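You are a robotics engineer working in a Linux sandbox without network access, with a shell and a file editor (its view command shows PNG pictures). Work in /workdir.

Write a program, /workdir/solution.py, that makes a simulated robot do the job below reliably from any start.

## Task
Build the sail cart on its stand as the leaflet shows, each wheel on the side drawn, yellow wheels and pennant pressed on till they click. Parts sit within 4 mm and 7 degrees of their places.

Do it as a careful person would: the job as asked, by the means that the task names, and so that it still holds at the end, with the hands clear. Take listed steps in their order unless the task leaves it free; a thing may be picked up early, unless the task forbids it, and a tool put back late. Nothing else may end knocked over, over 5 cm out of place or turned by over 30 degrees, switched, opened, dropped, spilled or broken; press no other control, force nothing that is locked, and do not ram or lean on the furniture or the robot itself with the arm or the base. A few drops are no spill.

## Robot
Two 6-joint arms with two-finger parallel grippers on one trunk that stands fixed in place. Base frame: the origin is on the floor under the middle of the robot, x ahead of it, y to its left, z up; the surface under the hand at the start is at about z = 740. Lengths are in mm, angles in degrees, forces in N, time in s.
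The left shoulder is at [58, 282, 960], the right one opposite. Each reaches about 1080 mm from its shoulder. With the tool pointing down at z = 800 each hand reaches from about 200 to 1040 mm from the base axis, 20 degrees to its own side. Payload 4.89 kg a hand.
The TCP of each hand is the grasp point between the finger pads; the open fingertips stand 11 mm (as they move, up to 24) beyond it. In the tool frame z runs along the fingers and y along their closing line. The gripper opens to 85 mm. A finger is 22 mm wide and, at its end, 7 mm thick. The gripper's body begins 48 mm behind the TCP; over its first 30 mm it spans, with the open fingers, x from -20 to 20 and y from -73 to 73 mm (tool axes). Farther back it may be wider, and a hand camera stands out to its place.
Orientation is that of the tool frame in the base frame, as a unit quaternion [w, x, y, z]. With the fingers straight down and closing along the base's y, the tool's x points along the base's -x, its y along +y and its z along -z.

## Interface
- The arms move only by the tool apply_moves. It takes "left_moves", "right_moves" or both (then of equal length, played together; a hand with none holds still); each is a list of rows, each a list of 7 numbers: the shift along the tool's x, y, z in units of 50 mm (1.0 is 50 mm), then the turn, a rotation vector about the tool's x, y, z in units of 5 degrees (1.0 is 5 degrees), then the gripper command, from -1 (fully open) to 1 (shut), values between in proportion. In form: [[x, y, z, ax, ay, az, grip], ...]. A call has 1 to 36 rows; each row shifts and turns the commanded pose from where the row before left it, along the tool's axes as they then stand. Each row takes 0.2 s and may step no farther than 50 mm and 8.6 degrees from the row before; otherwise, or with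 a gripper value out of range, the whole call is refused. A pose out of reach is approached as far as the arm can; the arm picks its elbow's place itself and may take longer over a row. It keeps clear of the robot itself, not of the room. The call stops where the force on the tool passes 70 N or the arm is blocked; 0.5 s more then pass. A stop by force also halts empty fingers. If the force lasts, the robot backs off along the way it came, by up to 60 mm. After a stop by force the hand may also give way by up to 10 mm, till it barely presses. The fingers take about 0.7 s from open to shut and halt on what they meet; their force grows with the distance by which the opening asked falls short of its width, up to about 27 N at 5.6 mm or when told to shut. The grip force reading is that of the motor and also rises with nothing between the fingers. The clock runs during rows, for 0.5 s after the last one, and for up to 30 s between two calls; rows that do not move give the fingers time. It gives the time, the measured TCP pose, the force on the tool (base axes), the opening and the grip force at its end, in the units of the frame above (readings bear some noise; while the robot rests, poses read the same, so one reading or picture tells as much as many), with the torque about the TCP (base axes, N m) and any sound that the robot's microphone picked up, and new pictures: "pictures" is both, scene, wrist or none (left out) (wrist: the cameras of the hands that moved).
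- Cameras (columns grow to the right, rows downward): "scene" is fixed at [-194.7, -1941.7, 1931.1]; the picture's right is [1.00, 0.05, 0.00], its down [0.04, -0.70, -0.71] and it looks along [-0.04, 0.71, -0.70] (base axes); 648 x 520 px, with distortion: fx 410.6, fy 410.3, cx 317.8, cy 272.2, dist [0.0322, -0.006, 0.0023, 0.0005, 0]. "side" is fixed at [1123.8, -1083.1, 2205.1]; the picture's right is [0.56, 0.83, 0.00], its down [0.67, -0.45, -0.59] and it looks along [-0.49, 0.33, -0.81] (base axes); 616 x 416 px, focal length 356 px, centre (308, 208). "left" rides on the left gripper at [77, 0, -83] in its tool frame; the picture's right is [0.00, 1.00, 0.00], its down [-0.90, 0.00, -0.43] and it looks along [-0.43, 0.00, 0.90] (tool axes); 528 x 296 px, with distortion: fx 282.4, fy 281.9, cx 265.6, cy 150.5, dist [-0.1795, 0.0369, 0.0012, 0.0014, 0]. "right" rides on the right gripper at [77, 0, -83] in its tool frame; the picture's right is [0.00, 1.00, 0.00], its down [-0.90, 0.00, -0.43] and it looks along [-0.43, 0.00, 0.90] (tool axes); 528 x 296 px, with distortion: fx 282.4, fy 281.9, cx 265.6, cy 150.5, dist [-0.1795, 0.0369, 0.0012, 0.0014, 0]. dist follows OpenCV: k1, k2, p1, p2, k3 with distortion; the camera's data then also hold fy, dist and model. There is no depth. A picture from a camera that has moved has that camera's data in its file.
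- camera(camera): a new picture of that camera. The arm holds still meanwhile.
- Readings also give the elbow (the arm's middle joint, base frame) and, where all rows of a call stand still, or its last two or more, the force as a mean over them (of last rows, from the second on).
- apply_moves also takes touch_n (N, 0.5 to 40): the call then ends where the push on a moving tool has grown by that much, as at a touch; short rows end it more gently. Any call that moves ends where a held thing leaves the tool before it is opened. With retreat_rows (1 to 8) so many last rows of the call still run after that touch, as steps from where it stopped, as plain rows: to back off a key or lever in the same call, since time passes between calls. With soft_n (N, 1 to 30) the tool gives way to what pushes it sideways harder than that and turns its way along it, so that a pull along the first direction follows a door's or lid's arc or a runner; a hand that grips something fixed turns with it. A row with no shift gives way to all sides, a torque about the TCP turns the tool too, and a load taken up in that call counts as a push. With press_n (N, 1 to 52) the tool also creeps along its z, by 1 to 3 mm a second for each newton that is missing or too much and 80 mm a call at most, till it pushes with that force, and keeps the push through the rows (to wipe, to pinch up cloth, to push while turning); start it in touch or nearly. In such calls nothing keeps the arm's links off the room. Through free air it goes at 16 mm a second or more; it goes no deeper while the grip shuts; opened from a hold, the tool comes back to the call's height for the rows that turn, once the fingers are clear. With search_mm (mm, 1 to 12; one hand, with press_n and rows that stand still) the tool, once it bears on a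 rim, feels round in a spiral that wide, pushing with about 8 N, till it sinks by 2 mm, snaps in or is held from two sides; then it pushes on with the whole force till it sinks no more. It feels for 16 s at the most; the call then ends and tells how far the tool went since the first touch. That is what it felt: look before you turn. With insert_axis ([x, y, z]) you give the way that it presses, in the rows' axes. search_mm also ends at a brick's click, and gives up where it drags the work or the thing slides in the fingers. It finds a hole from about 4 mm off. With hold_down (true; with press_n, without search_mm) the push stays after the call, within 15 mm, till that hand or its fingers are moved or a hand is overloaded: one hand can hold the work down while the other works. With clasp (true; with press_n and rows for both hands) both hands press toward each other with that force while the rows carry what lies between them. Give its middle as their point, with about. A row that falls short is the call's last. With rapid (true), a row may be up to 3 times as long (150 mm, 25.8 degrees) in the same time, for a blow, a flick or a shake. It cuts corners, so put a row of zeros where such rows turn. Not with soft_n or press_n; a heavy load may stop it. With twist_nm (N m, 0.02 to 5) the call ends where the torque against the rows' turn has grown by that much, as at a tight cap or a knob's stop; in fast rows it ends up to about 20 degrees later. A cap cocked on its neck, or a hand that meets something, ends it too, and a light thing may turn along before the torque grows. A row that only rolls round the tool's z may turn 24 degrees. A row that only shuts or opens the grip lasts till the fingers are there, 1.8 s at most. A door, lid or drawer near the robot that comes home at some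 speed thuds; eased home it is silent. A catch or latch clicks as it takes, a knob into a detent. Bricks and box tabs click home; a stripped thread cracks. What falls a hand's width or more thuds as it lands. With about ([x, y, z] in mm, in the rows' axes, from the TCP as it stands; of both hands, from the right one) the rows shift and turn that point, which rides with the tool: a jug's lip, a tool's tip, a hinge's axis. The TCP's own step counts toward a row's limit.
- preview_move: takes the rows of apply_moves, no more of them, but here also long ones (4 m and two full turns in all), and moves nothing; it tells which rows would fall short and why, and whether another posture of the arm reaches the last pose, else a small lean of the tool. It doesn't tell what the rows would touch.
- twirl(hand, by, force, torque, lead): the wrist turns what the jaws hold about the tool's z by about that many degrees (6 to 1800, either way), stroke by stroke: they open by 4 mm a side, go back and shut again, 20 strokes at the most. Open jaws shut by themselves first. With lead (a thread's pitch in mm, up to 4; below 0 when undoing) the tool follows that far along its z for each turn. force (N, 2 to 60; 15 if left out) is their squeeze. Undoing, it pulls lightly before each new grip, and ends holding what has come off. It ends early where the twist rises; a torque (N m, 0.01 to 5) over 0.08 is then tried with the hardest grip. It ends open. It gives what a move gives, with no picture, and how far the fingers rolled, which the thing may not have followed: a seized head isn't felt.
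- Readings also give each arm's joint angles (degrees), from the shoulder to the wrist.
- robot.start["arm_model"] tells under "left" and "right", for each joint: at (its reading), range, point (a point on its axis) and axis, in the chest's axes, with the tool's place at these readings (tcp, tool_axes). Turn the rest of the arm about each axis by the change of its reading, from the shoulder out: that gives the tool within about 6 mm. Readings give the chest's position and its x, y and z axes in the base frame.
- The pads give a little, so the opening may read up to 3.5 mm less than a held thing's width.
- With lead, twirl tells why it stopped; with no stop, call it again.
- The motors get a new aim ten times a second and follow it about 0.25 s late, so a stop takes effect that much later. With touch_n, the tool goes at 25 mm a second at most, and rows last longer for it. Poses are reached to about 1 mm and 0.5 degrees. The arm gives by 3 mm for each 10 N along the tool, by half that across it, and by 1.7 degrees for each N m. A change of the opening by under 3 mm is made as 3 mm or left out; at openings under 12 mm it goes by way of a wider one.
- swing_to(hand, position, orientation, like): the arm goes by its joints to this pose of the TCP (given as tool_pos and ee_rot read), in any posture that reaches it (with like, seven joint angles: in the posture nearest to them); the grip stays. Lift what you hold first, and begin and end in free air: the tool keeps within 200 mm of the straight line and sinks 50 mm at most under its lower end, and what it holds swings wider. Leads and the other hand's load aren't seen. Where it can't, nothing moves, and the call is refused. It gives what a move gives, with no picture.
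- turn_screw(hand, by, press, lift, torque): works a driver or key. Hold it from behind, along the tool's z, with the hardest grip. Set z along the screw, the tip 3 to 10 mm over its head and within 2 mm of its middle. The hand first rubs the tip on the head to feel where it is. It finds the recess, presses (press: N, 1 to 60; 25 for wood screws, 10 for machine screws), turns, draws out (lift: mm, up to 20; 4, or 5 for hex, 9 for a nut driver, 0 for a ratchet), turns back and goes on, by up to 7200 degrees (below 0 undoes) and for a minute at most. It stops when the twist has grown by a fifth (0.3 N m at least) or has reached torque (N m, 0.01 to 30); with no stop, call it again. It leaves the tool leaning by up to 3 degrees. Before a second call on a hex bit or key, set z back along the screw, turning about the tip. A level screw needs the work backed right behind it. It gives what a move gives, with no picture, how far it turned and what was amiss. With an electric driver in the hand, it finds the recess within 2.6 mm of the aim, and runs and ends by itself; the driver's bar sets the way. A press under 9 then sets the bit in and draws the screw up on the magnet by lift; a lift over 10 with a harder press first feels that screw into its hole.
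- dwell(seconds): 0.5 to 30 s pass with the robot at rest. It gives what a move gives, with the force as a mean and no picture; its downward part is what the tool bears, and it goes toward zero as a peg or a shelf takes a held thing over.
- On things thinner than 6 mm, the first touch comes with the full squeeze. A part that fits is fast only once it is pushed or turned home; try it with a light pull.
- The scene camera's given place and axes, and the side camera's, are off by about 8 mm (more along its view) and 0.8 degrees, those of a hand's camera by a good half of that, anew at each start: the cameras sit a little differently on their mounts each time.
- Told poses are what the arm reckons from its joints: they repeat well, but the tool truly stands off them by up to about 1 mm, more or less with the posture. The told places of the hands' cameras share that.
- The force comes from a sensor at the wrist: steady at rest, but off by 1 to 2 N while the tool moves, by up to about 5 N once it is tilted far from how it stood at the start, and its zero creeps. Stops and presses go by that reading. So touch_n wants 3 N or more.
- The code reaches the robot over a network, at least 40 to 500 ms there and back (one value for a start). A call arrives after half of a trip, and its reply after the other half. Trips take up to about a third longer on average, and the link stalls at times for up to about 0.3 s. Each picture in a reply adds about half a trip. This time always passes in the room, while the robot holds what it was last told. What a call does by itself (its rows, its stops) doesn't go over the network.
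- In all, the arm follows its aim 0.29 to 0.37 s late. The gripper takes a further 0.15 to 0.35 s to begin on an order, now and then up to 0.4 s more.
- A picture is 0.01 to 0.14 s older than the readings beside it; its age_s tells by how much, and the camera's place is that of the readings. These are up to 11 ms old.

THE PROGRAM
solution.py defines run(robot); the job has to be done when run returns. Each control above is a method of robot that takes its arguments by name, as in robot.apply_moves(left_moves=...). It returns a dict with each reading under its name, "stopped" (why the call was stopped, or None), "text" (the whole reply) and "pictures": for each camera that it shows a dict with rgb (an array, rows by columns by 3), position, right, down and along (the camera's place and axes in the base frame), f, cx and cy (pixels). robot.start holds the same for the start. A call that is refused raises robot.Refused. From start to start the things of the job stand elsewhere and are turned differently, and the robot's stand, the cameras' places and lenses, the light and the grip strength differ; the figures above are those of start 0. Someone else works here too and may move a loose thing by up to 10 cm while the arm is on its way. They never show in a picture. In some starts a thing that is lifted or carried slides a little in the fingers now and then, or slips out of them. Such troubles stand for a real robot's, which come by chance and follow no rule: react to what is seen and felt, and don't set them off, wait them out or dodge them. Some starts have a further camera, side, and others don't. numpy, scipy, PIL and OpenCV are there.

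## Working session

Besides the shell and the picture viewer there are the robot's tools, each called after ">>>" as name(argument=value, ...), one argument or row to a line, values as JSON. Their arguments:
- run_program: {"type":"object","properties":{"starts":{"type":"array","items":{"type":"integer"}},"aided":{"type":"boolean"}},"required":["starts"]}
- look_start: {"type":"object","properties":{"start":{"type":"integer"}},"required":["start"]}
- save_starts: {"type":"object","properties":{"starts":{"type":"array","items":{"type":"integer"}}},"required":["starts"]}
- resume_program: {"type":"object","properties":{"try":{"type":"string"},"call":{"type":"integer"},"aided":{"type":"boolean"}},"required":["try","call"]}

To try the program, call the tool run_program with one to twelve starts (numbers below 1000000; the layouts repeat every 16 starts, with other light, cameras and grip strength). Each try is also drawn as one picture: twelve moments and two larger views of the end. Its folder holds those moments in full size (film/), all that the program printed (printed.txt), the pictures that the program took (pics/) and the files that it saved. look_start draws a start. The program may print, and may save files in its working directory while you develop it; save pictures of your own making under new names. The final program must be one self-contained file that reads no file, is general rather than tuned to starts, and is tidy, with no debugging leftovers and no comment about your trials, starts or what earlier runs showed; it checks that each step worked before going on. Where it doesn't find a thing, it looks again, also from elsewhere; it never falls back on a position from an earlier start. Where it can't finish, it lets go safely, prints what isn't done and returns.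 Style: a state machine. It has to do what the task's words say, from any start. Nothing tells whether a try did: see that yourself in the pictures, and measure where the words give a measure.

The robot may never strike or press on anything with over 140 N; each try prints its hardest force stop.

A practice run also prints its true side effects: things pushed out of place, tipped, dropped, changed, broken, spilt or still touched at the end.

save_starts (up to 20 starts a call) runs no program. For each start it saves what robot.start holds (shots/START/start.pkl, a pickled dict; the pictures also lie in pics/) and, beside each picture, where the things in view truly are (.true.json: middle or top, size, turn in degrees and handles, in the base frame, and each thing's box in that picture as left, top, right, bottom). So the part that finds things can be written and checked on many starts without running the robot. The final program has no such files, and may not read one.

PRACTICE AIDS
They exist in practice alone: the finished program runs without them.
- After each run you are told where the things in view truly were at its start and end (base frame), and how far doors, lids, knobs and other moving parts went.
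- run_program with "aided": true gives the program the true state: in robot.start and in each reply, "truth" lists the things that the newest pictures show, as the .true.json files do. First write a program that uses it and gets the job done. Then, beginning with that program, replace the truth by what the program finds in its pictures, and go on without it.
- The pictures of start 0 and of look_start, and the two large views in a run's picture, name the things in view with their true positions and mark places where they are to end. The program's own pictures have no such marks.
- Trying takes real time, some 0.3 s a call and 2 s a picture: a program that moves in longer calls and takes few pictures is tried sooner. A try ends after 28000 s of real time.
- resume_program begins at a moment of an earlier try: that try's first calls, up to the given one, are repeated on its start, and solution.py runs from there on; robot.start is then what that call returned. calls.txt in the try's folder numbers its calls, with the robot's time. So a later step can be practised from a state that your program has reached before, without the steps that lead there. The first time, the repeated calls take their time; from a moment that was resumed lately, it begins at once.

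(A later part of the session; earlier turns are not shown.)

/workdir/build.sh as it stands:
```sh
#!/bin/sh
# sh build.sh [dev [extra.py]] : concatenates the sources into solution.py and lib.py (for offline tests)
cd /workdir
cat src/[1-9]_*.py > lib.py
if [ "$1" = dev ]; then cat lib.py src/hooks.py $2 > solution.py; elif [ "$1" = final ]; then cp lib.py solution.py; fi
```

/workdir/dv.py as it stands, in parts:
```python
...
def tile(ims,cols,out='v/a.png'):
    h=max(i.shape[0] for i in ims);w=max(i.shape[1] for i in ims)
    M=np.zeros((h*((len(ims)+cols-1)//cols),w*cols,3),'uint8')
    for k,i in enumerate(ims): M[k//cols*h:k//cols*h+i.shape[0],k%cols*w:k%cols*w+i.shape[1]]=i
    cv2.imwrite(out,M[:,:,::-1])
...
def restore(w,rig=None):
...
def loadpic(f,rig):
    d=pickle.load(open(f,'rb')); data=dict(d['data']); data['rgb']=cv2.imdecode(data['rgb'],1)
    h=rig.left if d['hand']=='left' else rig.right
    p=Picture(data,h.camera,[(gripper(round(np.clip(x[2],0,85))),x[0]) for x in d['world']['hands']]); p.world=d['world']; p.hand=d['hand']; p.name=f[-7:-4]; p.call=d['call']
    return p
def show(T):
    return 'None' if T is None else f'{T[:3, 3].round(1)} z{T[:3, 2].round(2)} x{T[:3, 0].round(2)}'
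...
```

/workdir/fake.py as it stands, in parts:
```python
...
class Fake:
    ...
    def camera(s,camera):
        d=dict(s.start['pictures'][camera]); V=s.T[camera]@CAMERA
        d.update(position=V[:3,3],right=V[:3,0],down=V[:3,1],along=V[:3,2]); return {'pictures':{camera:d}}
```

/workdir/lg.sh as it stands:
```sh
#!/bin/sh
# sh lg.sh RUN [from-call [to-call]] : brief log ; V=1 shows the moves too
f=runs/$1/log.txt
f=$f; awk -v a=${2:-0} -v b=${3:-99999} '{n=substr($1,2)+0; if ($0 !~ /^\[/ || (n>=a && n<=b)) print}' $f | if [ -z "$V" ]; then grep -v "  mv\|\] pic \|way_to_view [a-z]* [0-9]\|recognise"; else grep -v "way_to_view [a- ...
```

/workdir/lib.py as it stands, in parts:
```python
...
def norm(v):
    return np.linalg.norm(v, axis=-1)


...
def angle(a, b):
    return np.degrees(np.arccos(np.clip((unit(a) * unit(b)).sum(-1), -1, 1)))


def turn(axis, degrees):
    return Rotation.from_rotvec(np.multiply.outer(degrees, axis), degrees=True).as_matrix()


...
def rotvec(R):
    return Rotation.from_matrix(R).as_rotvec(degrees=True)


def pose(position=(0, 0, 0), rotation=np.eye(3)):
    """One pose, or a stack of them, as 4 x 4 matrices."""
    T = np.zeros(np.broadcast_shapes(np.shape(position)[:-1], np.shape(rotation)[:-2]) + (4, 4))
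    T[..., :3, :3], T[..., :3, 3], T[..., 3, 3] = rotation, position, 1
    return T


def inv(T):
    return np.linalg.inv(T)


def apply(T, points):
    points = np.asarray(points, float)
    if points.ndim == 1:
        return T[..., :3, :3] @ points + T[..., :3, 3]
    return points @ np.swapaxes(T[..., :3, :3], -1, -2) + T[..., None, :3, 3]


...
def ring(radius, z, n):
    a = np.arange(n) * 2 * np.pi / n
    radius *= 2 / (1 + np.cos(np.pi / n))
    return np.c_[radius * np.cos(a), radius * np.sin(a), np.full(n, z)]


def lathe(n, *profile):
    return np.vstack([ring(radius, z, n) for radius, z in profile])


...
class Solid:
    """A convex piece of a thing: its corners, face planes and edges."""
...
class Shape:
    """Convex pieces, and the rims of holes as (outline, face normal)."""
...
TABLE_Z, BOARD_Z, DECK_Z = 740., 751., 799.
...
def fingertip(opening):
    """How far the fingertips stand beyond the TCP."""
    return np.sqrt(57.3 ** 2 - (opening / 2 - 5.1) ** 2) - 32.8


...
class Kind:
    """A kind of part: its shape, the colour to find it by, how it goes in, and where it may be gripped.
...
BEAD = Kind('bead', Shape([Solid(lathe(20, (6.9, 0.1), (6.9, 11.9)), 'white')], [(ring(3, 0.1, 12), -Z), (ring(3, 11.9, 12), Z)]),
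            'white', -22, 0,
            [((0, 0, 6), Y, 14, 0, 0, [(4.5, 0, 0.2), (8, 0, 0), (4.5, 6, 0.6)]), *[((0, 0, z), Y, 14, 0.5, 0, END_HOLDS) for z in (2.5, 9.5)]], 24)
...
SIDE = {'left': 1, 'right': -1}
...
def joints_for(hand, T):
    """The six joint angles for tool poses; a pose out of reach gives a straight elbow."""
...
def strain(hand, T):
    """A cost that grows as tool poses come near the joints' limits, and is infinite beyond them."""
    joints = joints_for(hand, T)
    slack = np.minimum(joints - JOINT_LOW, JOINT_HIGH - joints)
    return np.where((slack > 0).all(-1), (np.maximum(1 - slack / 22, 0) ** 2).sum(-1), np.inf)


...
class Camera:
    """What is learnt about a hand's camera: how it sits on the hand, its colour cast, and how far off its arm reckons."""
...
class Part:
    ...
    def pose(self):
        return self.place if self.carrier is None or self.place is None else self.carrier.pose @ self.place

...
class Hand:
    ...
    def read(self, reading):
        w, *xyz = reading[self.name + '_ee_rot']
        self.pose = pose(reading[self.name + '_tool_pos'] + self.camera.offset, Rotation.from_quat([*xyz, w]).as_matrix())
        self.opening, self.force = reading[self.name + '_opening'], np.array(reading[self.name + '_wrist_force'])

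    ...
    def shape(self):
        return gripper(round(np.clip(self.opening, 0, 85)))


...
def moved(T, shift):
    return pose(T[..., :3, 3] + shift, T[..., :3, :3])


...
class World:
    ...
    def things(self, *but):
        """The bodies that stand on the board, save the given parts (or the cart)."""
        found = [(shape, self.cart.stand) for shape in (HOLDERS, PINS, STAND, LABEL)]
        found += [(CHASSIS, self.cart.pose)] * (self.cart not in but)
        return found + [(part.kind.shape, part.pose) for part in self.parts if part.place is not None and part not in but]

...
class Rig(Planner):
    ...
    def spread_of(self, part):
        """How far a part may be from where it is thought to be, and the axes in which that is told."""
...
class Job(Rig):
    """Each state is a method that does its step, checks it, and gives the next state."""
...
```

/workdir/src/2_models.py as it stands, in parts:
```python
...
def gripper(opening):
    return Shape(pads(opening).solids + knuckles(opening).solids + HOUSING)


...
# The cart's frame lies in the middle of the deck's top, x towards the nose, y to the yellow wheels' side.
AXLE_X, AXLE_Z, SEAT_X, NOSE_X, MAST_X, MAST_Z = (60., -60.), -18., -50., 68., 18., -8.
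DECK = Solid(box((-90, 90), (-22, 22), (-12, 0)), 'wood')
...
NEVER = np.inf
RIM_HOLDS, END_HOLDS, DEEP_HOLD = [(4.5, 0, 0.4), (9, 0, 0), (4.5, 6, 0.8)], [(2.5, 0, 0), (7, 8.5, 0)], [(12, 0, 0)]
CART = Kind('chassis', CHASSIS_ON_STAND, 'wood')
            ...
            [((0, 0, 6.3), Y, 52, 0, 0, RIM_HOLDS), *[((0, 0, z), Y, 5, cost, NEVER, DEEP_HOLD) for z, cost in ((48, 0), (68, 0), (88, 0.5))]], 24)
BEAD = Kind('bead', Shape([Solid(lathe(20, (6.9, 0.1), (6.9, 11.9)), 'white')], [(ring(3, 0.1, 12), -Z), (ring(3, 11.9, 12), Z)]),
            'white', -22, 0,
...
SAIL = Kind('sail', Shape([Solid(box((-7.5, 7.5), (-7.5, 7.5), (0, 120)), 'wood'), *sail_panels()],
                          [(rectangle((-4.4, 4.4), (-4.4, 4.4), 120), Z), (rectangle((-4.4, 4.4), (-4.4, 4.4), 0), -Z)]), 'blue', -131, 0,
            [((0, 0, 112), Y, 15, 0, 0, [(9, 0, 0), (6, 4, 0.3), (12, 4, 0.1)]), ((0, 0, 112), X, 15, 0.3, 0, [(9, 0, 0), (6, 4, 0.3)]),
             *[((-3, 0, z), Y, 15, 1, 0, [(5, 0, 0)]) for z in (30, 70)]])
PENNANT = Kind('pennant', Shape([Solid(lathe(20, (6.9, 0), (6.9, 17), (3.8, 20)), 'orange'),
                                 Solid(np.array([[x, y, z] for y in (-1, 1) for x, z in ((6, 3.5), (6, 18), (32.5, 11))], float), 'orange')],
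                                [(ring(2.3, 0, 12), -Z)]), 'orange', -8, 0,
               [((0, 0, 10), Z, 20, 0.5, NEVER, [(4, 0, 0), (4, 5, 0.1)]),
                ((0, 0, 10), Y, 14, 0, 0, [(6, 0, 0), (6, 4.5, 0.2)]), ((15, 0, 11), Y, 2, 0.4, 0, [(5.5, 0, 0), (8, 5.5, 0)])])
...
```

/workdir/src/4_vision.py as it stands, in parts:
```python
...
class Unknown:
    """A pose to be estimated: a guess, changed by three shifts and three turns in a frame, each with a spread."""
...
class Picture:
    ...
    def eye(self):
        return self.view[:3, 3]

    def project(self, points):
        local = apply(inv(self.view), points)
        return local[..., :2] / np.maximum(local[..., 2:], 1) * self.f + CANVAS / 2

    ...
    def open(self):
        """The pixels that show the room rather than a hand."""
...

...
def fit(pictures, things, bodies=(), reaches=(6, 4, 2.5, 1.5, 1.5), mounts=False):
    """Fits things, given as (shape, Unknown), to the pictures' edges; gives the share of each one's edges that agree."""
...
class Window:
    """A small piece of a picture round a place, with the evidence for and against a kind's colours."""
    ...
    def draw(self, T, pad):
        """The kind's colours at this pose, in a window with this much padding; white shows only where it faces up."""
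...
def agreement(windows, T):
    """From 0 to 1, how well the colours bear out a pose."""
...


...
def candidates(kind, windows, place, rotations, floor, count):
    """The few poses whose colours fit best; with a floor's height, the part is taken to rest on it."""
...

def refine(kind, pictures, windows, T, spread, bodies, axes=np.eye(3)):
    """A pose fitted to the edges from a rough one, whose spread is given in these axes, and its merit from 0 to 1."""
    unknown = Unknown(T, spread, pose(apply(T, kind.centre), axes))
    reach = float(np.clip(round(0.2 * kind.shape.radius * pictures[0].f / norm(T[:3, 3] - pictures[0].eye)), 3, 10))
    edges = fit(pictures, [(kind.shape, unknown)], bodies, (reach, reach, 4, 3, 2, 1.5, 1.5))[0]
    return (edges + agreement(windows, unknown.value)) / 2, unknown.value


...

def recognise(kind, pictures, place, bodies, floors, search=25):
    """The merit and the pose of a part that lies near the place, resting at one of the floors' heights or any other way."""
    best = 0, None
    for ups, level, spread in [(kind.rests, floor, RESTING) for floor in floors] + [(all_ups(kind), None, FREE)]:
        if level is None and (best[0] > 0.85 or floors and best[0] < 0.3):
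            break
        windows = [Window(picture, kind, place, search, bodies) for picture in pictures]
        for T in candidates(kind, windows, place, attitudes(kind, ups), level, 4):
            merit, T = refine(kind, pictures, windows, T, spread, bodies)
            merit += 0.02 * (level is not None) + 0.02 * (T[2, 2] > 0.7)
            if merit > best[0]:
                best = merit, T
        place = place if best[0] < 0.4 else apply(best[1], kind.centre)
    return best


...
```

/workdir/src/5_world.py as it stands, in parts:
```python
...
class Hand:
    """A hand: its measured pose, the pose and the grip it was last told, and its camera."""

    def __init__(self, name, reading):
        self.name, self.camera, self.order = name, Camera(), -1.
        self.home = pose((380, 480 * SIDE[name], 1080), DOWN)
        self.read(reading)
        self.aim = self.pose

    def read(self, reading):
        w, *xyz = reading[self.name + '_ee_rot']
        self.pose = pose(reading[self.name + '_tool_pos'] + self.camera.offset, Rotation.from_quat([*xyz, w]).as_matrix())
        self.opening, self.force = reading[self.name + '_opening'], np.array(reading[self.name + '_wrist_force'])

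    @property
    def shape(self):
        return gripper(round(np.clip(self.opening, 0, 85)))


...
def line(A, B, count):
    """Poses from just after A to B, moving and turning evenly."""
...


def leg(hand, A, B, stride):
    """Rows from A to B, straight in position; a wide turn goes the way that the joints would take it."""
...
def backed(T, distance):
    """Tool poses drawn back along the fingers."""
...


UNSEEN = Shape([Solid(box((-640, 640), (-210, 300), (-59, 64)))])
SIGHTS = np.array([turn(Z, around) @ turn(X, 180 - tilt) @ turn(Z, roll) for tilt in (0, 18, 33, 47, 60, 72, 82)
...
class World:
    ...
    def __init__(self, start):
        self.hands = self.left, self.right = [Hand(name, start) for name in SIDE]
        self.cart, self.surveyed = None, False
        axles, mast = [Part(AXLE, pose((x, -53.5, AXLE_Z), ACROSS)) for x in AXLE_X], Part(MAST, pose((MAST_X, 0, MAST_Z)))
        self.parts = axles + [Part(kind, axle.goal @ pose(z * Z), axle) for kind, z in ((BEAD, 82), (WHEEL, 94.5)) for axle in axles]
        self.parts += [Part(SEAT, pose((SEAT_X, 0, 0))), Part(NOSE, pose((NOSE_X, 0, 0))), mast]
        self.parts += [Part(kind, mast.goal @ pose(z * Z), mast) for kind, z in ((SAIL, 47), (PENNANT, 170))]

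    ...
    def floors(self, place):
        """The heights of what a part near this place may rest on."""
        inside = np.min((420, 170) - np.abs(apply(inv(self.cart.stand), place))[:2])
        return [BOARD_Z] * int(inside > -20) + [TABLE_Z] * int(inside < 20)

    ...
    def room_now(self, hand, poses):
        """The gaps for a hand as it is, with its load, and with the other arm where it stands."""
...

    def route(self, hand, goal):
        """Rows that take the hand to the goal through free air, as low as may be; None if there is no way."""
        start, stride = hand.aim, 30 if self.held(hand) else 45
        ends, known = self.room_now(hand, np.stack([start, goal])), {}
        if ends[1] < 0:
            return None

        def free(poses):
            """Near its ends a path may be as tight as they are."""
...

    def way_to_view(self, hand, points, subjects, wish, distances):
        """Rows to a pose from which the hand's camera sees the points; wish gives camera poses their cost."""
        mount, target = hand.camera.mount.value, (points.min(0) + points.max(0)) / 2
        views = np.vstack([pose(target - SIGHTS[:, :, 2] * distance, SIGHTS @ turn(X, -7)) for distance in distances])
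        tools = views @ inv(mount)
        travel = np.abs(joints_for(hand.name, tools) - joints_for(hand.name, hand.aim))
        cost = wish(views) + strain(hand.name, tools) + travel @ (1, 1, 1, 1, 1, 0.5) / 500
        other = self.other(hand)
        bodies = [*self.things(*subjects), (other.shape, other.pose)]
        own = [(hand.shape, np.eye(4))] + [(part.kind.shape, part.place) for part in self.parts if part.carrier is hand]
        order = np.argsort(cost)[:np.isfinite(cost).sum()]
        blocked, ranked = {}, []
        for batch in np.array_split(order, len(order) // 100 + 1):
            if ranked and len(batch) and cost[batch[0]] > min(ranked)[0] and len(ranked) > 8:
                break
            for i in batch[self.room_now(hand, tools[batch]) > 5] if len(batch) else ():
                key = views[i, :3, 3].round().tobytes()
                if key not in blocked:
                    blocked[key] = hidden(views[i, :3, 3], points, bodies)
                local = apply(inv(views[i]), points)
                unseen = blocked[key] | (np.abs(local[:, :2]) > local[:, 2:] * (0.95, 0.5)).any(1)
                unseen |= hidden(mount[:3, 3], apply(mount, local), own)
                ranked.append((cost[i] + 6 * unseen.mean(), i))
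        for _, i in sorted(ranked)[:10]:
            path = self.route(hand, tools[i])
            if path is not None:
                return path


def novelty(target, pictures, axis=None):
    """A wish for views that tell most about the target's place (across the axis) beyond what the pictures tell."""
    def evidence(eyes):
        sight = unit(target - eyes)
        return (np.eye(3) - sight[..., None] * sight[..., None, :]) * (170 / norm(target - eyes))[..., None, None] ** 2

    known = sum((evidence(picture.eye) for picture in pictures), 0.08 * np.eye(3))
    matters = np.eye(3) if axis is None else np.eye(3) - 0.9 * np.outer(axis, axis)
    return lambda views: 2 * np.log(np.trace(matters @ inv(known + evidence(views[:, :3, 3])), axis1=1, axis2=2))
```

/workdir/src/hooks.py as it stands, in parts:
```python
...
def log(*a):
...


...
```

View /workdir/v/a.png

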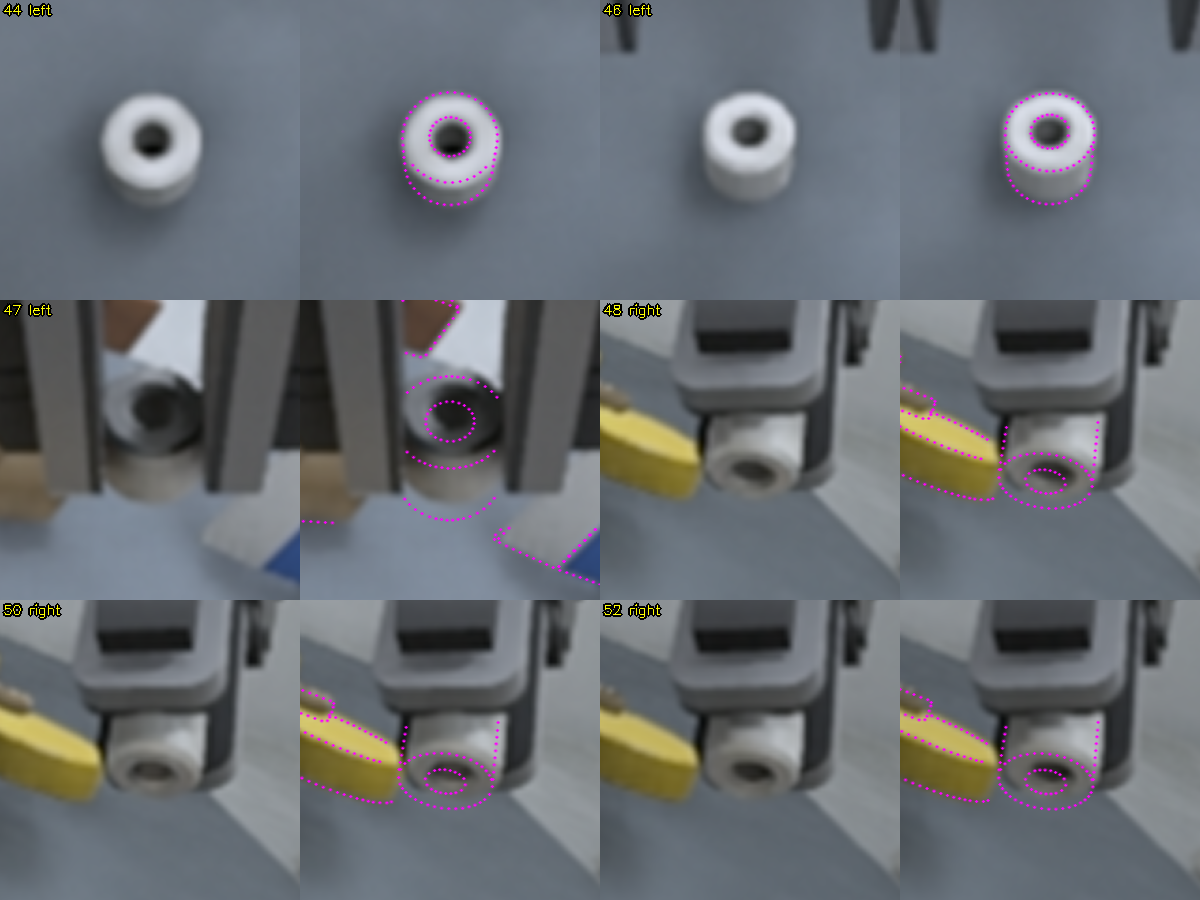

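```bash
cd /workdir && for r in 011_start1 011_start10 011_start12 011_start13; do awk '/STATE/{s=$5" "$6} /STATE (pick)/{first=1} /moved/{ if ((s ~ /^align|^hand_over/) && first) {print s, $0; first=0} }' runs/$r/log.txt | sed 's/\[[0-9]* t[0-9]* w[0-9]*\]//' | tr -s ' '; done; V=1 sh lg.sh 011_start10 144 152
```

```text
hand_over axle#0 moved [0.01 0.02 0.1 ] [0.14 1.07 0.03] [23, 24]
hand_over axle#0 moved [-0.9 0.54 0.43] [-0.04 0.02 -0.01] [23, 24]
hand_over axle#1 moved [-0.06 0.07 -0.24] [0.25 0.95 0.07] [35, 36]
hand_over bead#2 moved [0. 0. 0.] [0. 0. 0.] [47, 48]
align seat#6 moved [ 0.08 1. -0.29] [ 1.24 0.52 -0.25] [23, 24, 25]
align nose#7 moved [ 1.35 0.09 -0.88] [-0.93 0.94 0.68] [31, 32, 33]
align mast#8 moved [-0.52 -1.18 -0.83] [0.31 0.12 0.07] [39, 40, 41]
align sail#9 moved [ 0.01 -0.73 -1.35] [ 0.19 -0.4 -0.18] [47, 48, 49]
hand_over pennant#10 moved [-0.19 -0.09 0.24] [-1.17 0.1 -0.27] [55, 56]
align seat#6 moved [-0.64 0.78 4.91] [-0.55 -0.93 -1.65] [23, 24, 25]
align nose#7 moved [-0.7 0.77 -0.61] [-0.34 0.07 -0.2 ] [37, 38, 39]
align mast#8 moved [ 1.49 0.36 -0.81] [-0.01 0.41 0.39] [45, 46, 47]
align sail#9 moved [ 0.38 -0.64 -0.31] [-0.13 0.04 -0.18] [53, 54, 55]
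hand_over pennant#10 moved [-1.51 0.82 -0.22] [-2.2 -0.76 0.2 ] [61, 62]
[144] pic 45 left
[144] relocate bead 0.79 [766.5 399.1 750.4] z[-0. -0.02 1. ] x[ 1. -0.03 0. ] (0.2s)
[144] moved [-0.53 -0. -0.24] [ 0.15 -0.21 -0. ] [44, 45]
[144] plan_pick bead l (2, 2.5, 0) w14 z[ 0. 0. -1.] c0.6 lean1 (2.5s)
[144] STATE pick bead#2
[145] mv l 1 [769.53 376.56 824.42] err [-0.17 -0.12 -0.2 ] 0.2 F [ 1.6 -0.6 0.3] op 28.5
[146] mv l 16 [766.43 397.86 820.12] err [0.07 0.03 0.22] 0.3 F [-0.2 -0.1 0. ] op 28.5
[147] pic 46 left
[147] relocate bead 0.82 [766.6 399.2 750.4] z[-0.01 -0.02 1. ] x[ 1. -0.03 0.01] (0.1s)
[147] moved [ 0. 0.02 -0.08] [ 0.07 -0.32 -0.01] [46, 44, 45]
[148] mv l 3 [766.43 398.16 793.82] err [ 0.22 -0.14 -0. ] 0.2 F [0. 0.5 0.3] op 28.5
[149] mv l 5 {'touch_n': 8} [766.43 398.36 782.02] err [ 0.12 -0.18 0.2 ] 0.3 F [-0.1 0.5 0.1] op 28.5
[150] mv l 1 [766.43 398.46 782.12] err [ 0.12 -0.08 0.3 ] 0.3 F [-0.2 0.7 -0.1] op 13.3
[151] mv l 4 [766.43 398.16 801.42] err [ 0.12 -0.38 -0.4 ] 0.3 F [-0.1 0.7 -0.3] op 13.3
[151] STATE carry bead#2
[151] plan_carry bead ('l (2, 2.5, 0) w14 z[ 0. -0. -1.] c0.0 lean1', 'r (2, 7, 8.5) w14 z[1. 0. 0.] c0.5 lean15') (1.7s)
[152] mv l 22 [826.13 13.76 813.62] err [ 0.57 -0.06 -0.05] 0.1 F [-1.2 1.2 0.9] op 13.3
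[152] STATE hand_over bead#2
```

```bash
cd /workdir && cp -r src bak/src_ctx3 && python3 - <<'E'
import re
s=open('src/4_vision.py').read()
old=s[s.index('def refine('):s.index('def recognise(')]
new='''def outline_matches(kind, pictures, T, spread, bodies, axes, count):
    """The few poses round T at which the part's edges fall on the clearest edges of the pictures."""
    frame = pose(apply(T, kind.centre), axes)
    steps = np.random.default_rng(0).normal(size=(4000, 6)) * np.array(spread) * 0.7
    changes, scores = frame @ pose(steps[:, :3], turn(steps[:, 3:], 1)) @ inv(frame), np.zeros(len(steps))
    for picture in pictures:
        points, normal, _, _ = picture.edges(kind.shape, T, bodies, 3)
        if len(points):
            pixels = picture.project(apply(changes, points))
            a, b = (cv2.remap(picture.rgb, *np.float32(pixels + side * normal).transpose(2, 0, 1), cv2.INTER_LINEAR) for side in (-1, 1))
            scores += np.minimum(norm(a - b) / 25, 1).sum(1)
    chosen = []
    for i in np.argsort(-scores)[:200]:
        if all(norm((steps[i] - steps[k]) * (1, 1, 1, 0.1, 0.1, 0.1)) > 1.5 for k in chosen):
            chosen.append(i)
    return changes[chosen[:count]] @ T


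def refine(kind, pictures, windows, T, spread, bodies, axes=np.eye(3)):
    """A pose fitted to the edges from a rough one, whose spread is given in these axes, and its merit from 0 to 1."""
    unknown = Unknown(T, spread, pose(apply(T, kind.centre), axes))
    reach = float(np.clip(round(0.2 * kind.shape.radius * pictures[0].f / norm(T[:3, 3] - pictures[0].eye)), 3, 10))
    edges = fit(pictures, [(kind.shape, unknown)], bodies, (reach, reach, min(reach, 4), 3, 2, 1.5, 1.5))[0]
    return (edges + agreement(windows, unknown.value)) / 2 if windows else edges, unknown.value


def relocate(kind, pictures, T, spread, bodies, axes=np.eye(3)):
    """The merit and the pose of a part that should be at T, but may have slid or turned; white is judged by its edges alone."""
    place = apply(T, kind.centre)
    windows = [Window(picture, kind, place, 15, bodies) for picture in pictures if kind.colour != 'white']
    best = refine(kind, pictures, windows, T, spread, bodies, axes)
    if best[0] < 0.8:
        turns = np.vstack([[np.eye(3)], *[turn(axis, np.arange(-3.5, 4) * size) for axis, size in zip(axes.T, spread[3:])]])
        starts = candidates(kind, windows, place, turns @ T[:3, :3], None, 3) if windows else []
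        for start in [*starts, *outline_matches(kind, pictures, T, spread, bodies, axes, 4 - len(starts))]:
            merit, found = refine(kind, pictures, windows, start, spread, bodies, axes)
            best = (merit, found) if merit > best[0] + 0.03 else best
    return best


'''
open('src/4_vision.py','w').write(s.replace(old,new))
E
sh build.sh; cat > t11.py <<'E'
from dv import *
d='runs/011_start10'; ims=[]
for ns in ([47,48],[49,50],[51,52],[47],[48]):
    rig=restore(pickle.load(open(f'{d}/p{ns[-1]:03d}.pkl','rb'))['world']); part=rig.parts[2]
    ps=[loadpic(f'{d}/p{n:03d}.pkl',rig) for n in ns]
    spread,axes=rig.spread_of(part); t=time.time()
    for st in [part.pose,*outline_matches(BEAD,ps,part.pose,spread,rig.things(part),axes,4)]:
        m,T=refine(BEAD,ps,[],st,spread,rig.things(part),axes)
        print(ns,round(m,2),apply(inv(rig.left.pose)@T,BEAD.centre),(inv(rig.left.pose)@T)[:3,2])
    m,T=relocate(BEAD,ps,part.pose,spread,rig.things(part),axes); print(time.time()-t)
    if len(ns)>1: ims+=[draw(p,[(BEAD.shape,T)],part.centre,30,300) for p in ps]
tile(ims,4)
print(fingertip(13))
E
python3 t11.py
```

```text
[47, 48] 0.57 [-0.87 -0.25 23.64] [ 0.04 -0.12 -0.99]
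[47, 48] 0.57 [-0.89 -0.33 23.69] [ 0.04 -0.13 -0.99]
[47, 48] 0.56 [-0.37 -0.32 22.92] [ 0.1  -0.02 -1.  ]
[47, 48] 0.6 [-0.79 -0.08 23.52] [ 0.03 -0.16 -0.99]
[47, 48] 0.6 [-0.69  0.06 23.38] [ 0.02 -0.17 -0.99]
0.572237491607666
[49, 50] 0.52 [-1.12 -0.44 24.16] [-0.04 -0.01 -1.  ]
[49, 50] 0.61 [-0.97 -0.68 24.45] [ 0.01  0.01 -1.  ]
[49, 50] 0.58 [-1.12  0.08 23.72] [-0.05  0.   -1.  ]
[49, 50] 0.59 [-0.94 -0.46 23.85] [ 0.02 -0.05 -1.  ]
[49, 50] 0.48 [-5.8  -0.86 19.43] [-0.    0.03 -1.  ]
0.6259307861328125
[51, 52] 0.57 [-0.79 -0.36 23.74] [ 0.01 -0.06 -1.  ]
[51, 52] 0.57 [-0.65  0.06 23.39] [ 0.03 -0.11 -0.99]
[51, 52] 0.58 [-0.81 -0.49 23.85] [ 0.01 -0.06 -1.  ]
[51, 52] 0.58 [-0.76 -0.35 23.64] [ 0.02 -0.08 -1.  ]
[51, 52] 0.58 [-0.73 -0.25 23.59] [ 0.03 -0.09 -1.  ]
0.6510326862335205
[47] 0.64 [-4.74 -0.25 29.83] [ 0.06 -0.02 -1.  ]
[47] 0.63 [-5.13 -0.31 30.26] [ 0.05 -0.07 -1.  ]
[47] 0.65 [-5.49 -0.25 30.77] [ 0.05 -0.07 -1.  ]
[47] 0.63 [-5.36 -0.33 30.65] [ 0.06 -0.04 -1.  ]
[47] 0.64 [-4.25 -0.51 29.18] [ 0.05 -0.01 -1.  ]
0.2973036766052246
[48] 0.63 [-0.77  0.09 23.68] [-0.15 -0.07 -0.99]
[48] 0.69 [-5.44 -0.49 19.22] [ 0.01 -0.02 -1.  ]
[48] 0.64 [-0.75  0.46 23.27] [-0.03  0.   -1.  ]
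[48] 0.66 [-0.89  0.01 23.59] [-0.14 -0.11 -0.98]
[48] 0.64 [-0.75 -0.24 23.82] [ 0.04 -0.13 -0.99]
0.3065638542175293
24.48289447994052
```

View /workdir/v/a.png

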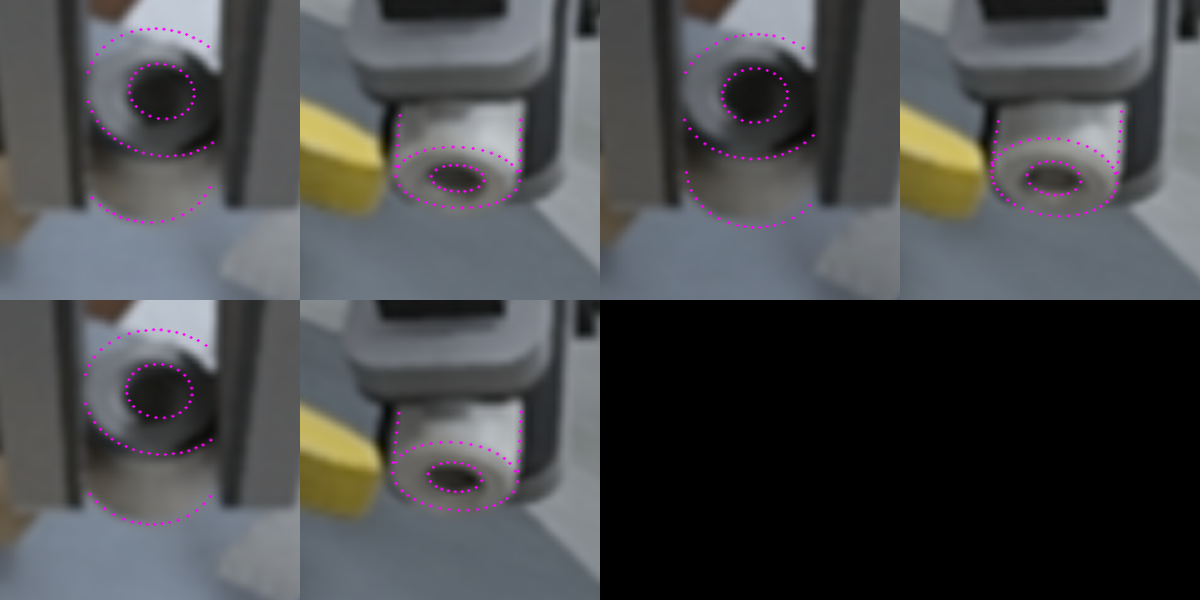

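```bash
cd /workdir && cat > t11.py <<'E'
from dv import *
import itertools
d='runs/011_start10'; sets=[]
for ns in ([44,45,46],[47,48],[49,50],[51,52]):
    rig=restore(pickle.load(open(f'{d}/p{ns[-1]:03d}.pkl','rb'))['world']); part=rig.parts[2]
    ps=[loadpic(f'{d}/p{n:03d}.pkl',rig) for n in ns]; sets.append((rig,part,ps))
for r,z0,h in itertools.product((6.5,6.7,6.9),(0.1,0.4),(2.8,3.1,3.4)):
    K=Kind('b',Shape([Solid(lathe(20,(r,z0),(r,12-z0)),'white')],[(ring(h,z0,12),-Z),(ring(h,12-z0,12),Z)]),'white',turns=24)
    out=[]
    for rig,part,ps in sets:
        held=part.carrier is not None
        sp,axes=((4,.5,4,.7,6,.7),rig.left.pose[:3,:3]) if held else ((4,4,3,.3,.3,3),np.eye(3))
        T0=moved(part.pose,-2*rig.left.pose[:3,2]) if held else part.pose
        m,T=refine(K,ps,[],T0,sp,rig.things(part),axes)
        L=inv(rig.left.pose)@T if held else T
        out.append(f'{m:.2f} {apply(L,K.centre).round(1)} {L[:3,2].round(2) if held else ""}')
    print(r,z0,h,*out)
E
python3 t11.py | tr -s ' '
```

```text
6.5 0.1 2.8 0.69 [766.4 398.9 757. ] 0.59 [-1. -0.3 24.7] [ 0.08 -0. -1. ] 0.56 [-0.2 -0.1 24.2] [ 0.05 0. -1. ] 0.58 [-0.6 -0.1 24.3] [ 0.07 -0. -1. ]
6.5 0.1 3.1 0.68 [766.3 398.8 757.1] 0.55 [-1.4 -0.5 25.2] [-0. -0.01 -1. ] 0.56 [-0.7 -0. 24.2] [-0.06 -0. -1. ] 0.52 [-1.1 -0.3 24.6] [ 0.01 -0.01 -1. ]
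6.5 0.1 3.4 0.61 [766.3 398.8 757.3] 0.61 [-1.4 -0.3 25.1] [-0.06 -0.01 -1. ] 0.60 [-1.4 -0. 25. ] [-0.06 -0.01 -1. ] 0.60 [-1.3 -0.1 25. ] [-0.07 -0.01 -1. ]
6.5 0.4 2.8 0.71 [766.3 398.9 757.3] 0.61 [-1.2 -0.2 24.9] [ 0.06 -0. -1. ] 0.61 [-0.3 -0. 23.8] [ 0.05 0. -1. ] 0.59 [-0.7 -0.1 24.3] [ 0.05 -0. -1. ]
6.5 0.4 3.1 0.69 [766.2 398.8 757.4] 0.59 [-1.4 -0.3 25.4] [-0.09 -0.01 -1. ] 0.55 [-1. -0.2 24.3] [-0.09 0. -1. ] 0.53 [-1. -0.3 24.4] [-0.02 -0. -1. ]
6.5 0.4 3.4 0.63 [766.2 398.7 757.4] 0.61 [-1.4 -0.3 25.2] [-0.1 -0.01 -1. ] 0.59 [-0.8 -0.2 24.1] [-0.11 -0. -0.99] 0.58 [-0.9 -0.1 23.7] [-0.08 -0. -1. ]
6.7 0.1 2.8 0.78 [766.5 399. 756.7] 0.57 [-0.6 -0.4 24.2] [ 0.06 -0. -1. ] 0.61 [-0.6 -0.2 24.1] [ 0.05 0. -1. ] 0.58 [-0.6 -0.2 24.1] [ 0.06 0. -1. ]
6.7 0.1 3.1 0.75 [766.5 398.9 756.7] 0.54 [-0.8 -0.6 24.3] [ 0.04 -0.01 -1. ] 0.53 [-0.6 -0.4 24. ] [ 0.03 0. -1. ] 0.55 [-0.6 -0.4 24.1] [ 0.04 -0.01 -1. ]
6.7 0.1 3.4 0.67 [766.4 398.9 756.8] 0.55 [-1.3 -0.7 25. ] [-0. -0.01 -1. ] 0.58 [-1.3 -0.1 25. ] [-0.07 -0. -1. ] 0.55 [-0.7 -0.6 24.1] [-0.01 -0.01 -1. ]
6.7 0.4 2.8 0.81 [766.4 399. 757.1] 0.59 [-0.8 -0.4 24.5] [ 0.04 -0. -1. ] 0.64 [-0.8 -0.2 24.3] [ 0.03 0. -1. ] 0.62 [-0.7 -0.2 24.5] [ 0.03 0. -1. ]
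6.7 0.4 3.1 0.78 [766.4 399. 757.1] 0.57 [-0.9 -0.6 24.5] [ 0. -0.01 -1. ] 0.58 [-0.9 -0.4 24.3] [ 0. -0. -1.] 0.57 [-0.8 -0.4 24.4] [ 0. -0. -1.]
6.7 0.4 3.4 0.70 [766.3 399. 757.2] 0.56 [-1. -0.7 24.3] [-0.04 -0.01 -1. ] 0.58 [-1.1 -0.1 24.8] [-0.1 -0. -1. ] 0.58 [-0.8 -0.5 24.1] [-0.06 -0. -1. ]
6.9 0.1 2.8 0.82 [766.5 399. 756.4] 0.58 [-0.7 -0.5 24.2] [ 0.05 0. -1. ] 0.62 [-0.7 -0.2 24.1] [ 0.05 0.01 -1. ] 0.59 [-0.6 -0.3 24.1] [ 0.05 0. -1. ]
6.9 0.1 3.1 0.79 [766.5 399. 756.3] 0.56 [-0.7 -0.5 23.8] [ 0.06 -0. -1. ] 0.59 [-0.8 -0.4 24.1] [ 0.04 -0. -1. ] 0.57 [-0.7 -0.4 24. ] [ 0.03 -0. -1. ]
6.9 0.1 3.4 0.71 [766.5 399. 756.3] 0.55 [-1.1 -0.7 24.6] [ 0.02 -0.01 -1. ] 0.60 [-1. -0.6 24.1] [-0. -0.01 -1. ] 0.58 [-0.7 -0.6 23.9] [-0. -0. -1.]
6.9 0.4 2.8 0.86 [766.5 399.1 756.8] 0.60 [-0.8 -0.5 24.5] [ 0.01 0. -1. ] 0.65 [-0.9 -0.2 24.3] [ 0.02 0. -1. ] 0.62 [-0.7 -0.3 24.3] [ 0.02 0. -1. ]
6.9 0.4 3.1 0.82 [766.5 399.1 756.7] 0.58 [-0.9 -0.6 24.3] [ 0. -0. -1.] 0.62 [-1. -0.5 24.5] [-0.01 -0. -1. ] 0.58 [-0.8 -0.5 24.4] [-0.01 -0. -1. ]
6.9 0.4 3.4 0.74 [766.5 399.1 756.8] 0.58 [-0.9 -0.8 24.2] [-0.01 -0.01 -1. ] 0.61 [-1.1 -0.5 24.3] [-0.02 -0.01 -1. ] 0.59 [-0.8 -0.6 24.1] [-0.03 -0.01 -1. ]
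```

```bash
cd /workdir && python3 - <<'E'
s=open('src/2_models.py').read()
s=s.replace("lathe(20, (6.9, 0.1), (6.9, 11.9)), 'white')], [(ring(3, 0.1, 12), -Z), (ring(3, 11.9, 12), Z)])","lathe(20, (6.9, 0.4), (6.9, 11.6)), 'white')], [(ring(2.8, 0.4, 12), -Z), (ring(2.8, 11.6, 12), Z)])")
s=s.replace("[(2.5, 0, 0), (7, 8.5, 0)]","[(2, 0, 0), (7, 8.5, 0)]").replace("68., 18., -8.","68., 18., -10.")
open('src/2_models.py','w').write(s)
s=open('src/5_world.py').read()
s=s.replace("((SAIL, 47), (PENNANT, 170))","((SAIL, 47.5), (PENNANT, 169.5))")
open('src/5_world.py','w').write(s)
E
sh build.sh; cat >> dv.py <<'E'
def state(f):
    import io,lib
    U=pickle.Unpickler(io.BytesIO(open(f,'rb').read())); kinds={k.name:k for k in vars(lib).values() if isinstance(k,Kind)}
    U.persistent_load=lambda i: kinds[i[1]] if i[0]=='kind' else gripper(i[1]) if i[0]=='shape' else getattr(lib,i[1])
    name,keep=U.load(); job=Job.__new__(Job); vars(job).update(keep); return job
E
ls runs/011_start1/s*; V=1 sh lg.sh 011_start12 186 240 | grep -i "op [0-9]\.\|heard" | head -8;  cat > t12.py <<'E'
from dv import *
j=state(sorted(glob.glob('runs/011_start1/s*_carry.pkl'))[-1])
for h in j.hands: print(h.name,show(h.pose),joints_for(h.name,h.pose),h.opening)
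h=j.left
print(j.room_now(h,np.stack([h.aim,h.home])))
print(j.room_now(h,leg(h,h.aim,h.home,45)))
E
python3 t12.py
```

```text
runs/011_start1/s0000_survey.pkl
runs/011_start1/s0040_choose.pkl
runs/011_start1/s0040_inspect.pkl
runs/011_start1/s0044_pick.pkl
runs/011_start1/s0051_carry.pkl
runs/011_start1/s0052_hand_over.pkl
runs/011_start1/s0064_carry.pkl
runs/011_start1/s0064_recover.pkl
runs/011_start1/solution.py
[196] mv l 1 [ 702.32 -113.72 801.8 ] err [ 0.21 0.46 -0.59] 0.2 F [-1.8 1.6 0.6] op 2.1
[200] mv l 23 [ 674.62 4.28 1002. ] err [-0.29 0.88 0.75] 0.2 F [-0.5 -0.1 -0.1] op 2.1
[207] mv l 2 [ 674.72 0.08 1002.7 ] err [ 0.43 -0.22 0.18] 0.2 F [ 0. -0.1 -0.6] op 2.1
[213] mv l 2 [ 673.32 4.88 1002.6 ] err [-0.03 0.13 -0.02] 0.3 F [-0.3 0.1 -0.4] op 2.1
[220] mv l 2 [671.02 5.18 997.7 ] err [-0.86 -0.1 -0. ] 0.2 F [ 0. 0. -0.4] op 2.1
[221] mv l 2 [672.02 5.18 996.7 ] err [ 0.09 -0.08 0.2 ] 0.2 F [ 0.1 0.1 -0.1] op 2.1
[222] mv l 2 [672.02 5.08 995.2 ] err [ 0.05 -0.17 -0.1 ] 0.2 F [-0.4 0. 0. ] op 2.1
[223] mv l 2 [672.02 5.08 994.1 ] err [ 0. -0.15 -0. ] 0.2 F [-0.2 0.4 -0.2] op 2.1
left [736.1 416.5 831.6] z[-0.7  -0.51 -0.5 ] x[ 0.05  0.66 -0.75] [ -17.12   71.67   26.53   39.53   73.61 -140.31] 16.0
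right [669.7 353.8 801.6] z[ 0.24  0.77 -0.59] x[-0.66 -0.31 -0.69] [ 37.26  72.02  52.5  172.93  62.23   9.61] 51.5
[5.46 6.  ]
[2.63 6.   6.   6.   6.   6.   6.   6.   6.   6.   6.   6.   6.   6.   6.   6.   6.   6.  ]
```

```bash
cd /workdir && python3 - <<'E'
s=open('src/5_world.py').read()
old=s[s.index('    def route('):s.index('    def way_to_view(')]
new='''    def route(self, hand, goal, berth=5.):
        """Rows that take the hand to the goal, as low as may be, keeping this far from things; None if there is no way."""
        start, stride = hand.aim, 30 if self.held(hand) else 45
        ends, known = self.room_now(hand, np.stack([start, goal])), {}
        if ends[1] < 0:
            return None

        def free(poses):
            """Near its ends a path may be as tight as they are."""
            away = np.stack([norm(poses[:, :3, 3] - T[:3, 3]) + norm(rotvec(T[:3, :3].T @ poses[:, :3, :3])) for T in (start, goal)], 1)
            return (self.room_now(hand, poses) > np.minimum((ends + 0.06 * away).min(1) - 0.7, berth)).all()

        def rows(A, B):
            key = A.tobytes() + B.tobytes()
            if key not in known:
                poses = leg(hand, A, B, stride)
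                fine = np.vstack([line(a, b, 4) for a, b in zip([A, *poses], poses)])
                smooth = np.abs(np.diff(joints_for(hand.name, fine), axis=0)).max() < 10
                known[key] = [*poses, B] if smooth and free(poses) and free(fine) else None
            return known[key]

        for way in detours(hand, start, goal):
            stops = [start, *way, goal]
            legs = [(A, B) for A, B in zip(stops, stops[1:]) if not np.allclose(A, B)]
            if all(rows(A, B) for A, B in legs):
                return [T for A, B in legs for T in rows(A, B)]

'''
s=s.replace(old,new)
s=s.replace('''UNSEEN = Shape(''','''def detours(hand, start, goal):
    """Yields lists of poses to go by on the way from the start to the goal, the lowest and simplest first."""
    def raised(T, rise):
        return moved(T, Z * max(min(start[2, 3], goal[2, 3]) + rise - T[2, 3], 0))

    yield []
    for rise in 25, 60, 100, 150, 210, 280:
        yield [raised(start, rise), raised(goal, rise)]
    out, back_in = [T if np.isinf(strain(hand.name, backed(T, 40))) else backed(T, 40) for T in (start, goal)]
    for rise in 0, 60, 150, 260:
        A, B = raised(out, rise), raised(back_in, rise)
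        half = leg(hand, A, B, 20)
        for shift in (0, 0, 80), (-120, 0, 30), (-60, 130 * SIDE[hand.name], 60), (-220, 100 * SIDE[hand.name], 120):
            yield [out, A, moved(half[len(half) // 2], shift), B, back_in]
        for middle in pose(A[:3, 3], B[:3, :3]), pose(B[:3, 3], A[:3, :3]), hand.home:
            yield [A, middle, B]
    chance = np.random.default_rng(0)
    for _ in range(25):
        A, B = [moved(T, chance.normal((-30, 0, 40), 50)) for T in (out, back_in)]
        if np.isfinite(strain(hand.name, np.stack([A, B]))).all():
            yield [out, A, B, back_in]


UNSEEN = Shape(''')
s=s.replace('''        for _, i in sorted(ranked)[:10]:
            path = self.route(hand, tools[i])
            if path is not None:
                return path
''','''        for berth in 5, 1.5:
            for _, i in sorted(ranked)[:8]:
                path = self.route(hand, tools[i], berth)
                if path is not None:
                    return path
''')
old=s[s.index('    known = sum((evidence'):]
new='''    def wish(views):
        eyes = views[:, :3, 3]
        repeats = sum(3 * np.exp(-(angle(eyes - target, picture.eye - target) / 20) ** 2) for picture in pictures)
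        return 2 * np.log(np.trace(matters @ inv(known + evidence(eyes)), axis1=1, axis2=2)) + repeats

    known = sum((evidence(picture.eye) for picture in pictures), 0.08 * np.eye(3))
    matters = np.eye(3) if axis is None else np.eye(3) - 0.9 * np.outer(axis, axis)
    return wish
'''
s=s.replace(old,new)
s=s.replace('''        self.name, self.camera, self.order = name, Camera(), -1.
''','''        self.name, self.camera, self.order, self.refuge = name, Camera(), -1., None
''').replace('''"""A hand: its measured pose, the pose and the grip it was last told, and its camera."""''','''"""A hand: its measured pose, the pose and the grip it was last told, its camera, and where it backs off to in trouble."""''')
s=s.replace('''        inside = np.min((420, 170) - np.abs(apply(inv(self.cart.stand), place))[:2])
        return [BOARD_Z] * int(inside > -20) + [TABLE_Z] * int(inside < 20)''','''        offset = np.abs(apply(inv(self.cart.stand), place))[:2]
        inside, by_deck = np.min((420, 170) - offset), (offset < (130, 70)).all()
        return [BOARD_Z] * int(inside > -20) + [TABLE_Z] * int(inside < 20) + [DECK_Z] * int(by_deck)''')
open('src/5_world.py','w').write(s)
E
sh build.sh; cat > t12.py <<'E'
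from dv import *
j=state(sorted(glob.glob('runs/011_start1/s*_carry.pkl'))[-1])
h=j.left
for b in 5,1.5:
    t=time.time(); p=j.route(h,h.home,b); print(p and len(p),time.time()-t)
E
python3 t12.py; grep -n "heard" runs/011_start12/log.txt | cut -c1-250 | tail -14; grep -h "op 0\.\|op -" runs/0*/log.txt | head -3
```

```text
None 0.2537269592285156
21 0.04485154151916504
433:[230 t624 w600]   TEXT heard: snap
435:[230 t624 w600] -1.2105472248342504 -10.217064443241913 {'stopped': None, 't': 624.0, 'heard': 'snap', 'pictures': {}}
 left t 126.4 at [600.8  99.6 900. ] err [ 0.8 -0.4  0. ] [0.24 0.08 0.16] F [0.1, 0.1, 0.3] op 0.0 
 right t 343.6 at [599.4   0.3 949.8] err [-0.6  0.3 -0.2] [0.11 0.23 0.11] F [-0.1, -0.4, 0.2] op 0.0 
 right t 348.2 at [599.3   0.3 960. ] err [-0.1  0.   0. ] [0. 0. 0.] F [-0.1, -0.1, 0.0] op 0.0 
```

```bash
cd /workdir && grep -rh "left the tool" runs/*/log.txt | head -2 | cut -c1-300; V=1 sh lg.sh 011_start12 218 243 | grep -v "short\|stopped" | cut -c1-150; grep "short" runs/011_start12/log.txt | tail -18 | cut -c1-70 | awk '{printf "%s %s; ", $1,$(NF-2)}'
```

```text
STOP stopped in row 14 (right hand): the held thing left the tool; the commanded pose is now the measured one
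STOP stopped in row 14 (right hand): the held thing left the tool; the commanded pose is now the measured one
[218] pic 67 right
[218] relocate pennant 0.83 [673.6 28.4 976.7] z[-0.01 0. 1. ] x[ 0. -1. 0.] (0.1s)
[218] moved [-0.22 0.01 0.41] [0.93 0.15 0.42] [65, 66, 67]
[218] STATE insert pennant#10
[219] mv r 22 [ 380.88 -480.48 1081.05] err [ 0.88 -0.48 1.05] 0.3 F [-0.4 0.1 0.9] op 85.3
[220] mv l 2 [671.02 5.18 997.7 ] err [-0.86 -0.1 -0. ] 0.2 F [ 0. 0. -0.4] op 2.1
[221] mv l 2 [672.02 5.18 996.7 ] err [ 0.09 -0.08 0.2 ] 0.2 F [ 0.1 0.1 -0.1] op 2.1
[222] mv l 2 [672.02 5.08 995.2 ] err [ 0.05 -0.17 -0.1 ] 0.2 F [-0.4 0. 0. ] op 2.1
[223] mv l 2 [672.02 5.08 994.1 ] err [ 0. -0.15 -0. ] 0.2 F [-0.2 0.4 -0.2] op 2.1
[223] STATE enter pennant#10
[224] mv l 7 {'touch_n': 3.5} [672.22 4.98 987.5 ] err [-0.07 -0.09 0.39] 0.1 F [-0.1 0. -0.6] op 2.1
[225] mv l 3 {'touch_n': 6} [672.02 4.88 985.6 ] err [-0.39 -0.15 1.68] 0.2 F [-0.3 0. 3.8] op 2.1
[225] STATE click pennant#10
[226] mv l 2 [671.92 4.88 985.4 ] err [-0.53 -0.14 2.58] 0.2 F [-0.5 0.3 4.2] op 2.1
[227] mv l 2 [672.52 4.88 985.1 ] err [ 0.03 -0.12 3.38] 0.3 F [-0.6 0.3 6.1] op 2.1
[228] mv l 2 [672.32 5.28 984.6 ] err [-0.21 0.29 3.98] 0.4 F [-0.8 0.4 8.4] op 2.1
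[229] mv l 2 [672.22 5.18 984.5 ] err [-0.35 0.2 4.98] 0.4 F [-0.7 0.2 10.1] op 2.1
[230] mv l 2 [672.42 5.18 983.4 ] err [-0.2 0.22 4.98] 0.4 F [-0.5 0.5 10.2] op 2.1
[230] TEXT heard: snap
[231] mv l 2 [672.42 5.08 983.3 ] err [-0.24 0.13 5.98] 0.4 F [-0.6 0.3 12.1] op 2.1
[232] mv l 2 [672.62 4.78 983.2 ] err [-0.08 -0.15 6.98] 0.6 F [-0.7 -0.2 13.9] op 2.1
[233] mv l 2 [672.92 4.78 983.2 ] err [ 0.18 -0.14 8.07] 0.6 F [-0.6 0.2 16. ] op 2.1
[234] mv l 2 [673.02 4.18 983.1 ] err [ 0.24 -0.73 9.07] 0.8 F [-0.9 0. 17.9] op 2.1
[235] mv l 2 [673.52 4.68 983.1 ] err [ 0.7 -0.21 10.17] 0.8 F [-1.1 0. 19.8] op 2.1
[236] mv l 2 [673.02 4.48 982.9 ] err [ 0.15 -0.4 11.07] 0.7 F [-1.1 -0.2 23.2] op 2.1
[237] mv l 2 [673.42 4.68 982.9 ] err [ 0.51 -0.19 12.17] 0.9 F [-0.8 0. 23.6] op 2.1
[238] mv l 2 [673.12 4.98 983.7 ] err [-0.3 0.3 0.8] 0.3 F [-0.9 -0.4 3.1] op 2.1
[238] STATE release pennant#10
[239] mv l 1 [672.92 4.98 982.5 ] err [-0.35 0.15 -0.8 ] 0.2 F [-0.1 -0.1 -0.8] op 16.0
[240] mv l 6 [ 671.72 -4.82 1019.4 ] err [ 0.56 0.45 -0.47] 0.2 F [-0.5 0.3 -0.8] op 16.0
[240] STATE check pennant#10
[241] pic 68 left
[242] mv l 15 [ 618.92 12.88 1021.1 ] err [-0.45 -0.45 0.2 ] 0.3 F [-2.2 1. -0.5] op 16.0
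[243] pic 69 left
[243] relocate pennant 0.81 [675.8 28.6 958.6] z[-0.01 -0. 1. ] x[ 0. -1. -0.] (0.1s)
[243] moved [ 0.52 -2.67 0.22] [1.1 1.55 0.44] [68, 69]
[243] check True [ 0.79 0.43 -2.17 0.16 0.34 0.24] cart [-1.14 0.58 -0.28 0.09 -0.19 -0.09]
[243] STATE choose pennant#10
[243] STATE finish pennant#10
[188 far; [224 -2.89]; [224 -2.89]; [224 -2.89]; [224 -2.89]; [225 -0.99]; [226 -0.79]; [227 -0.49]; [228 0.01]; [229 0.11]; [230 1.21]; [231 1.31]; [232 1.41]; [233 1.41]; [234 1.51]; [235 1.51]; [236 1.71]; [237 1.71]; 
```

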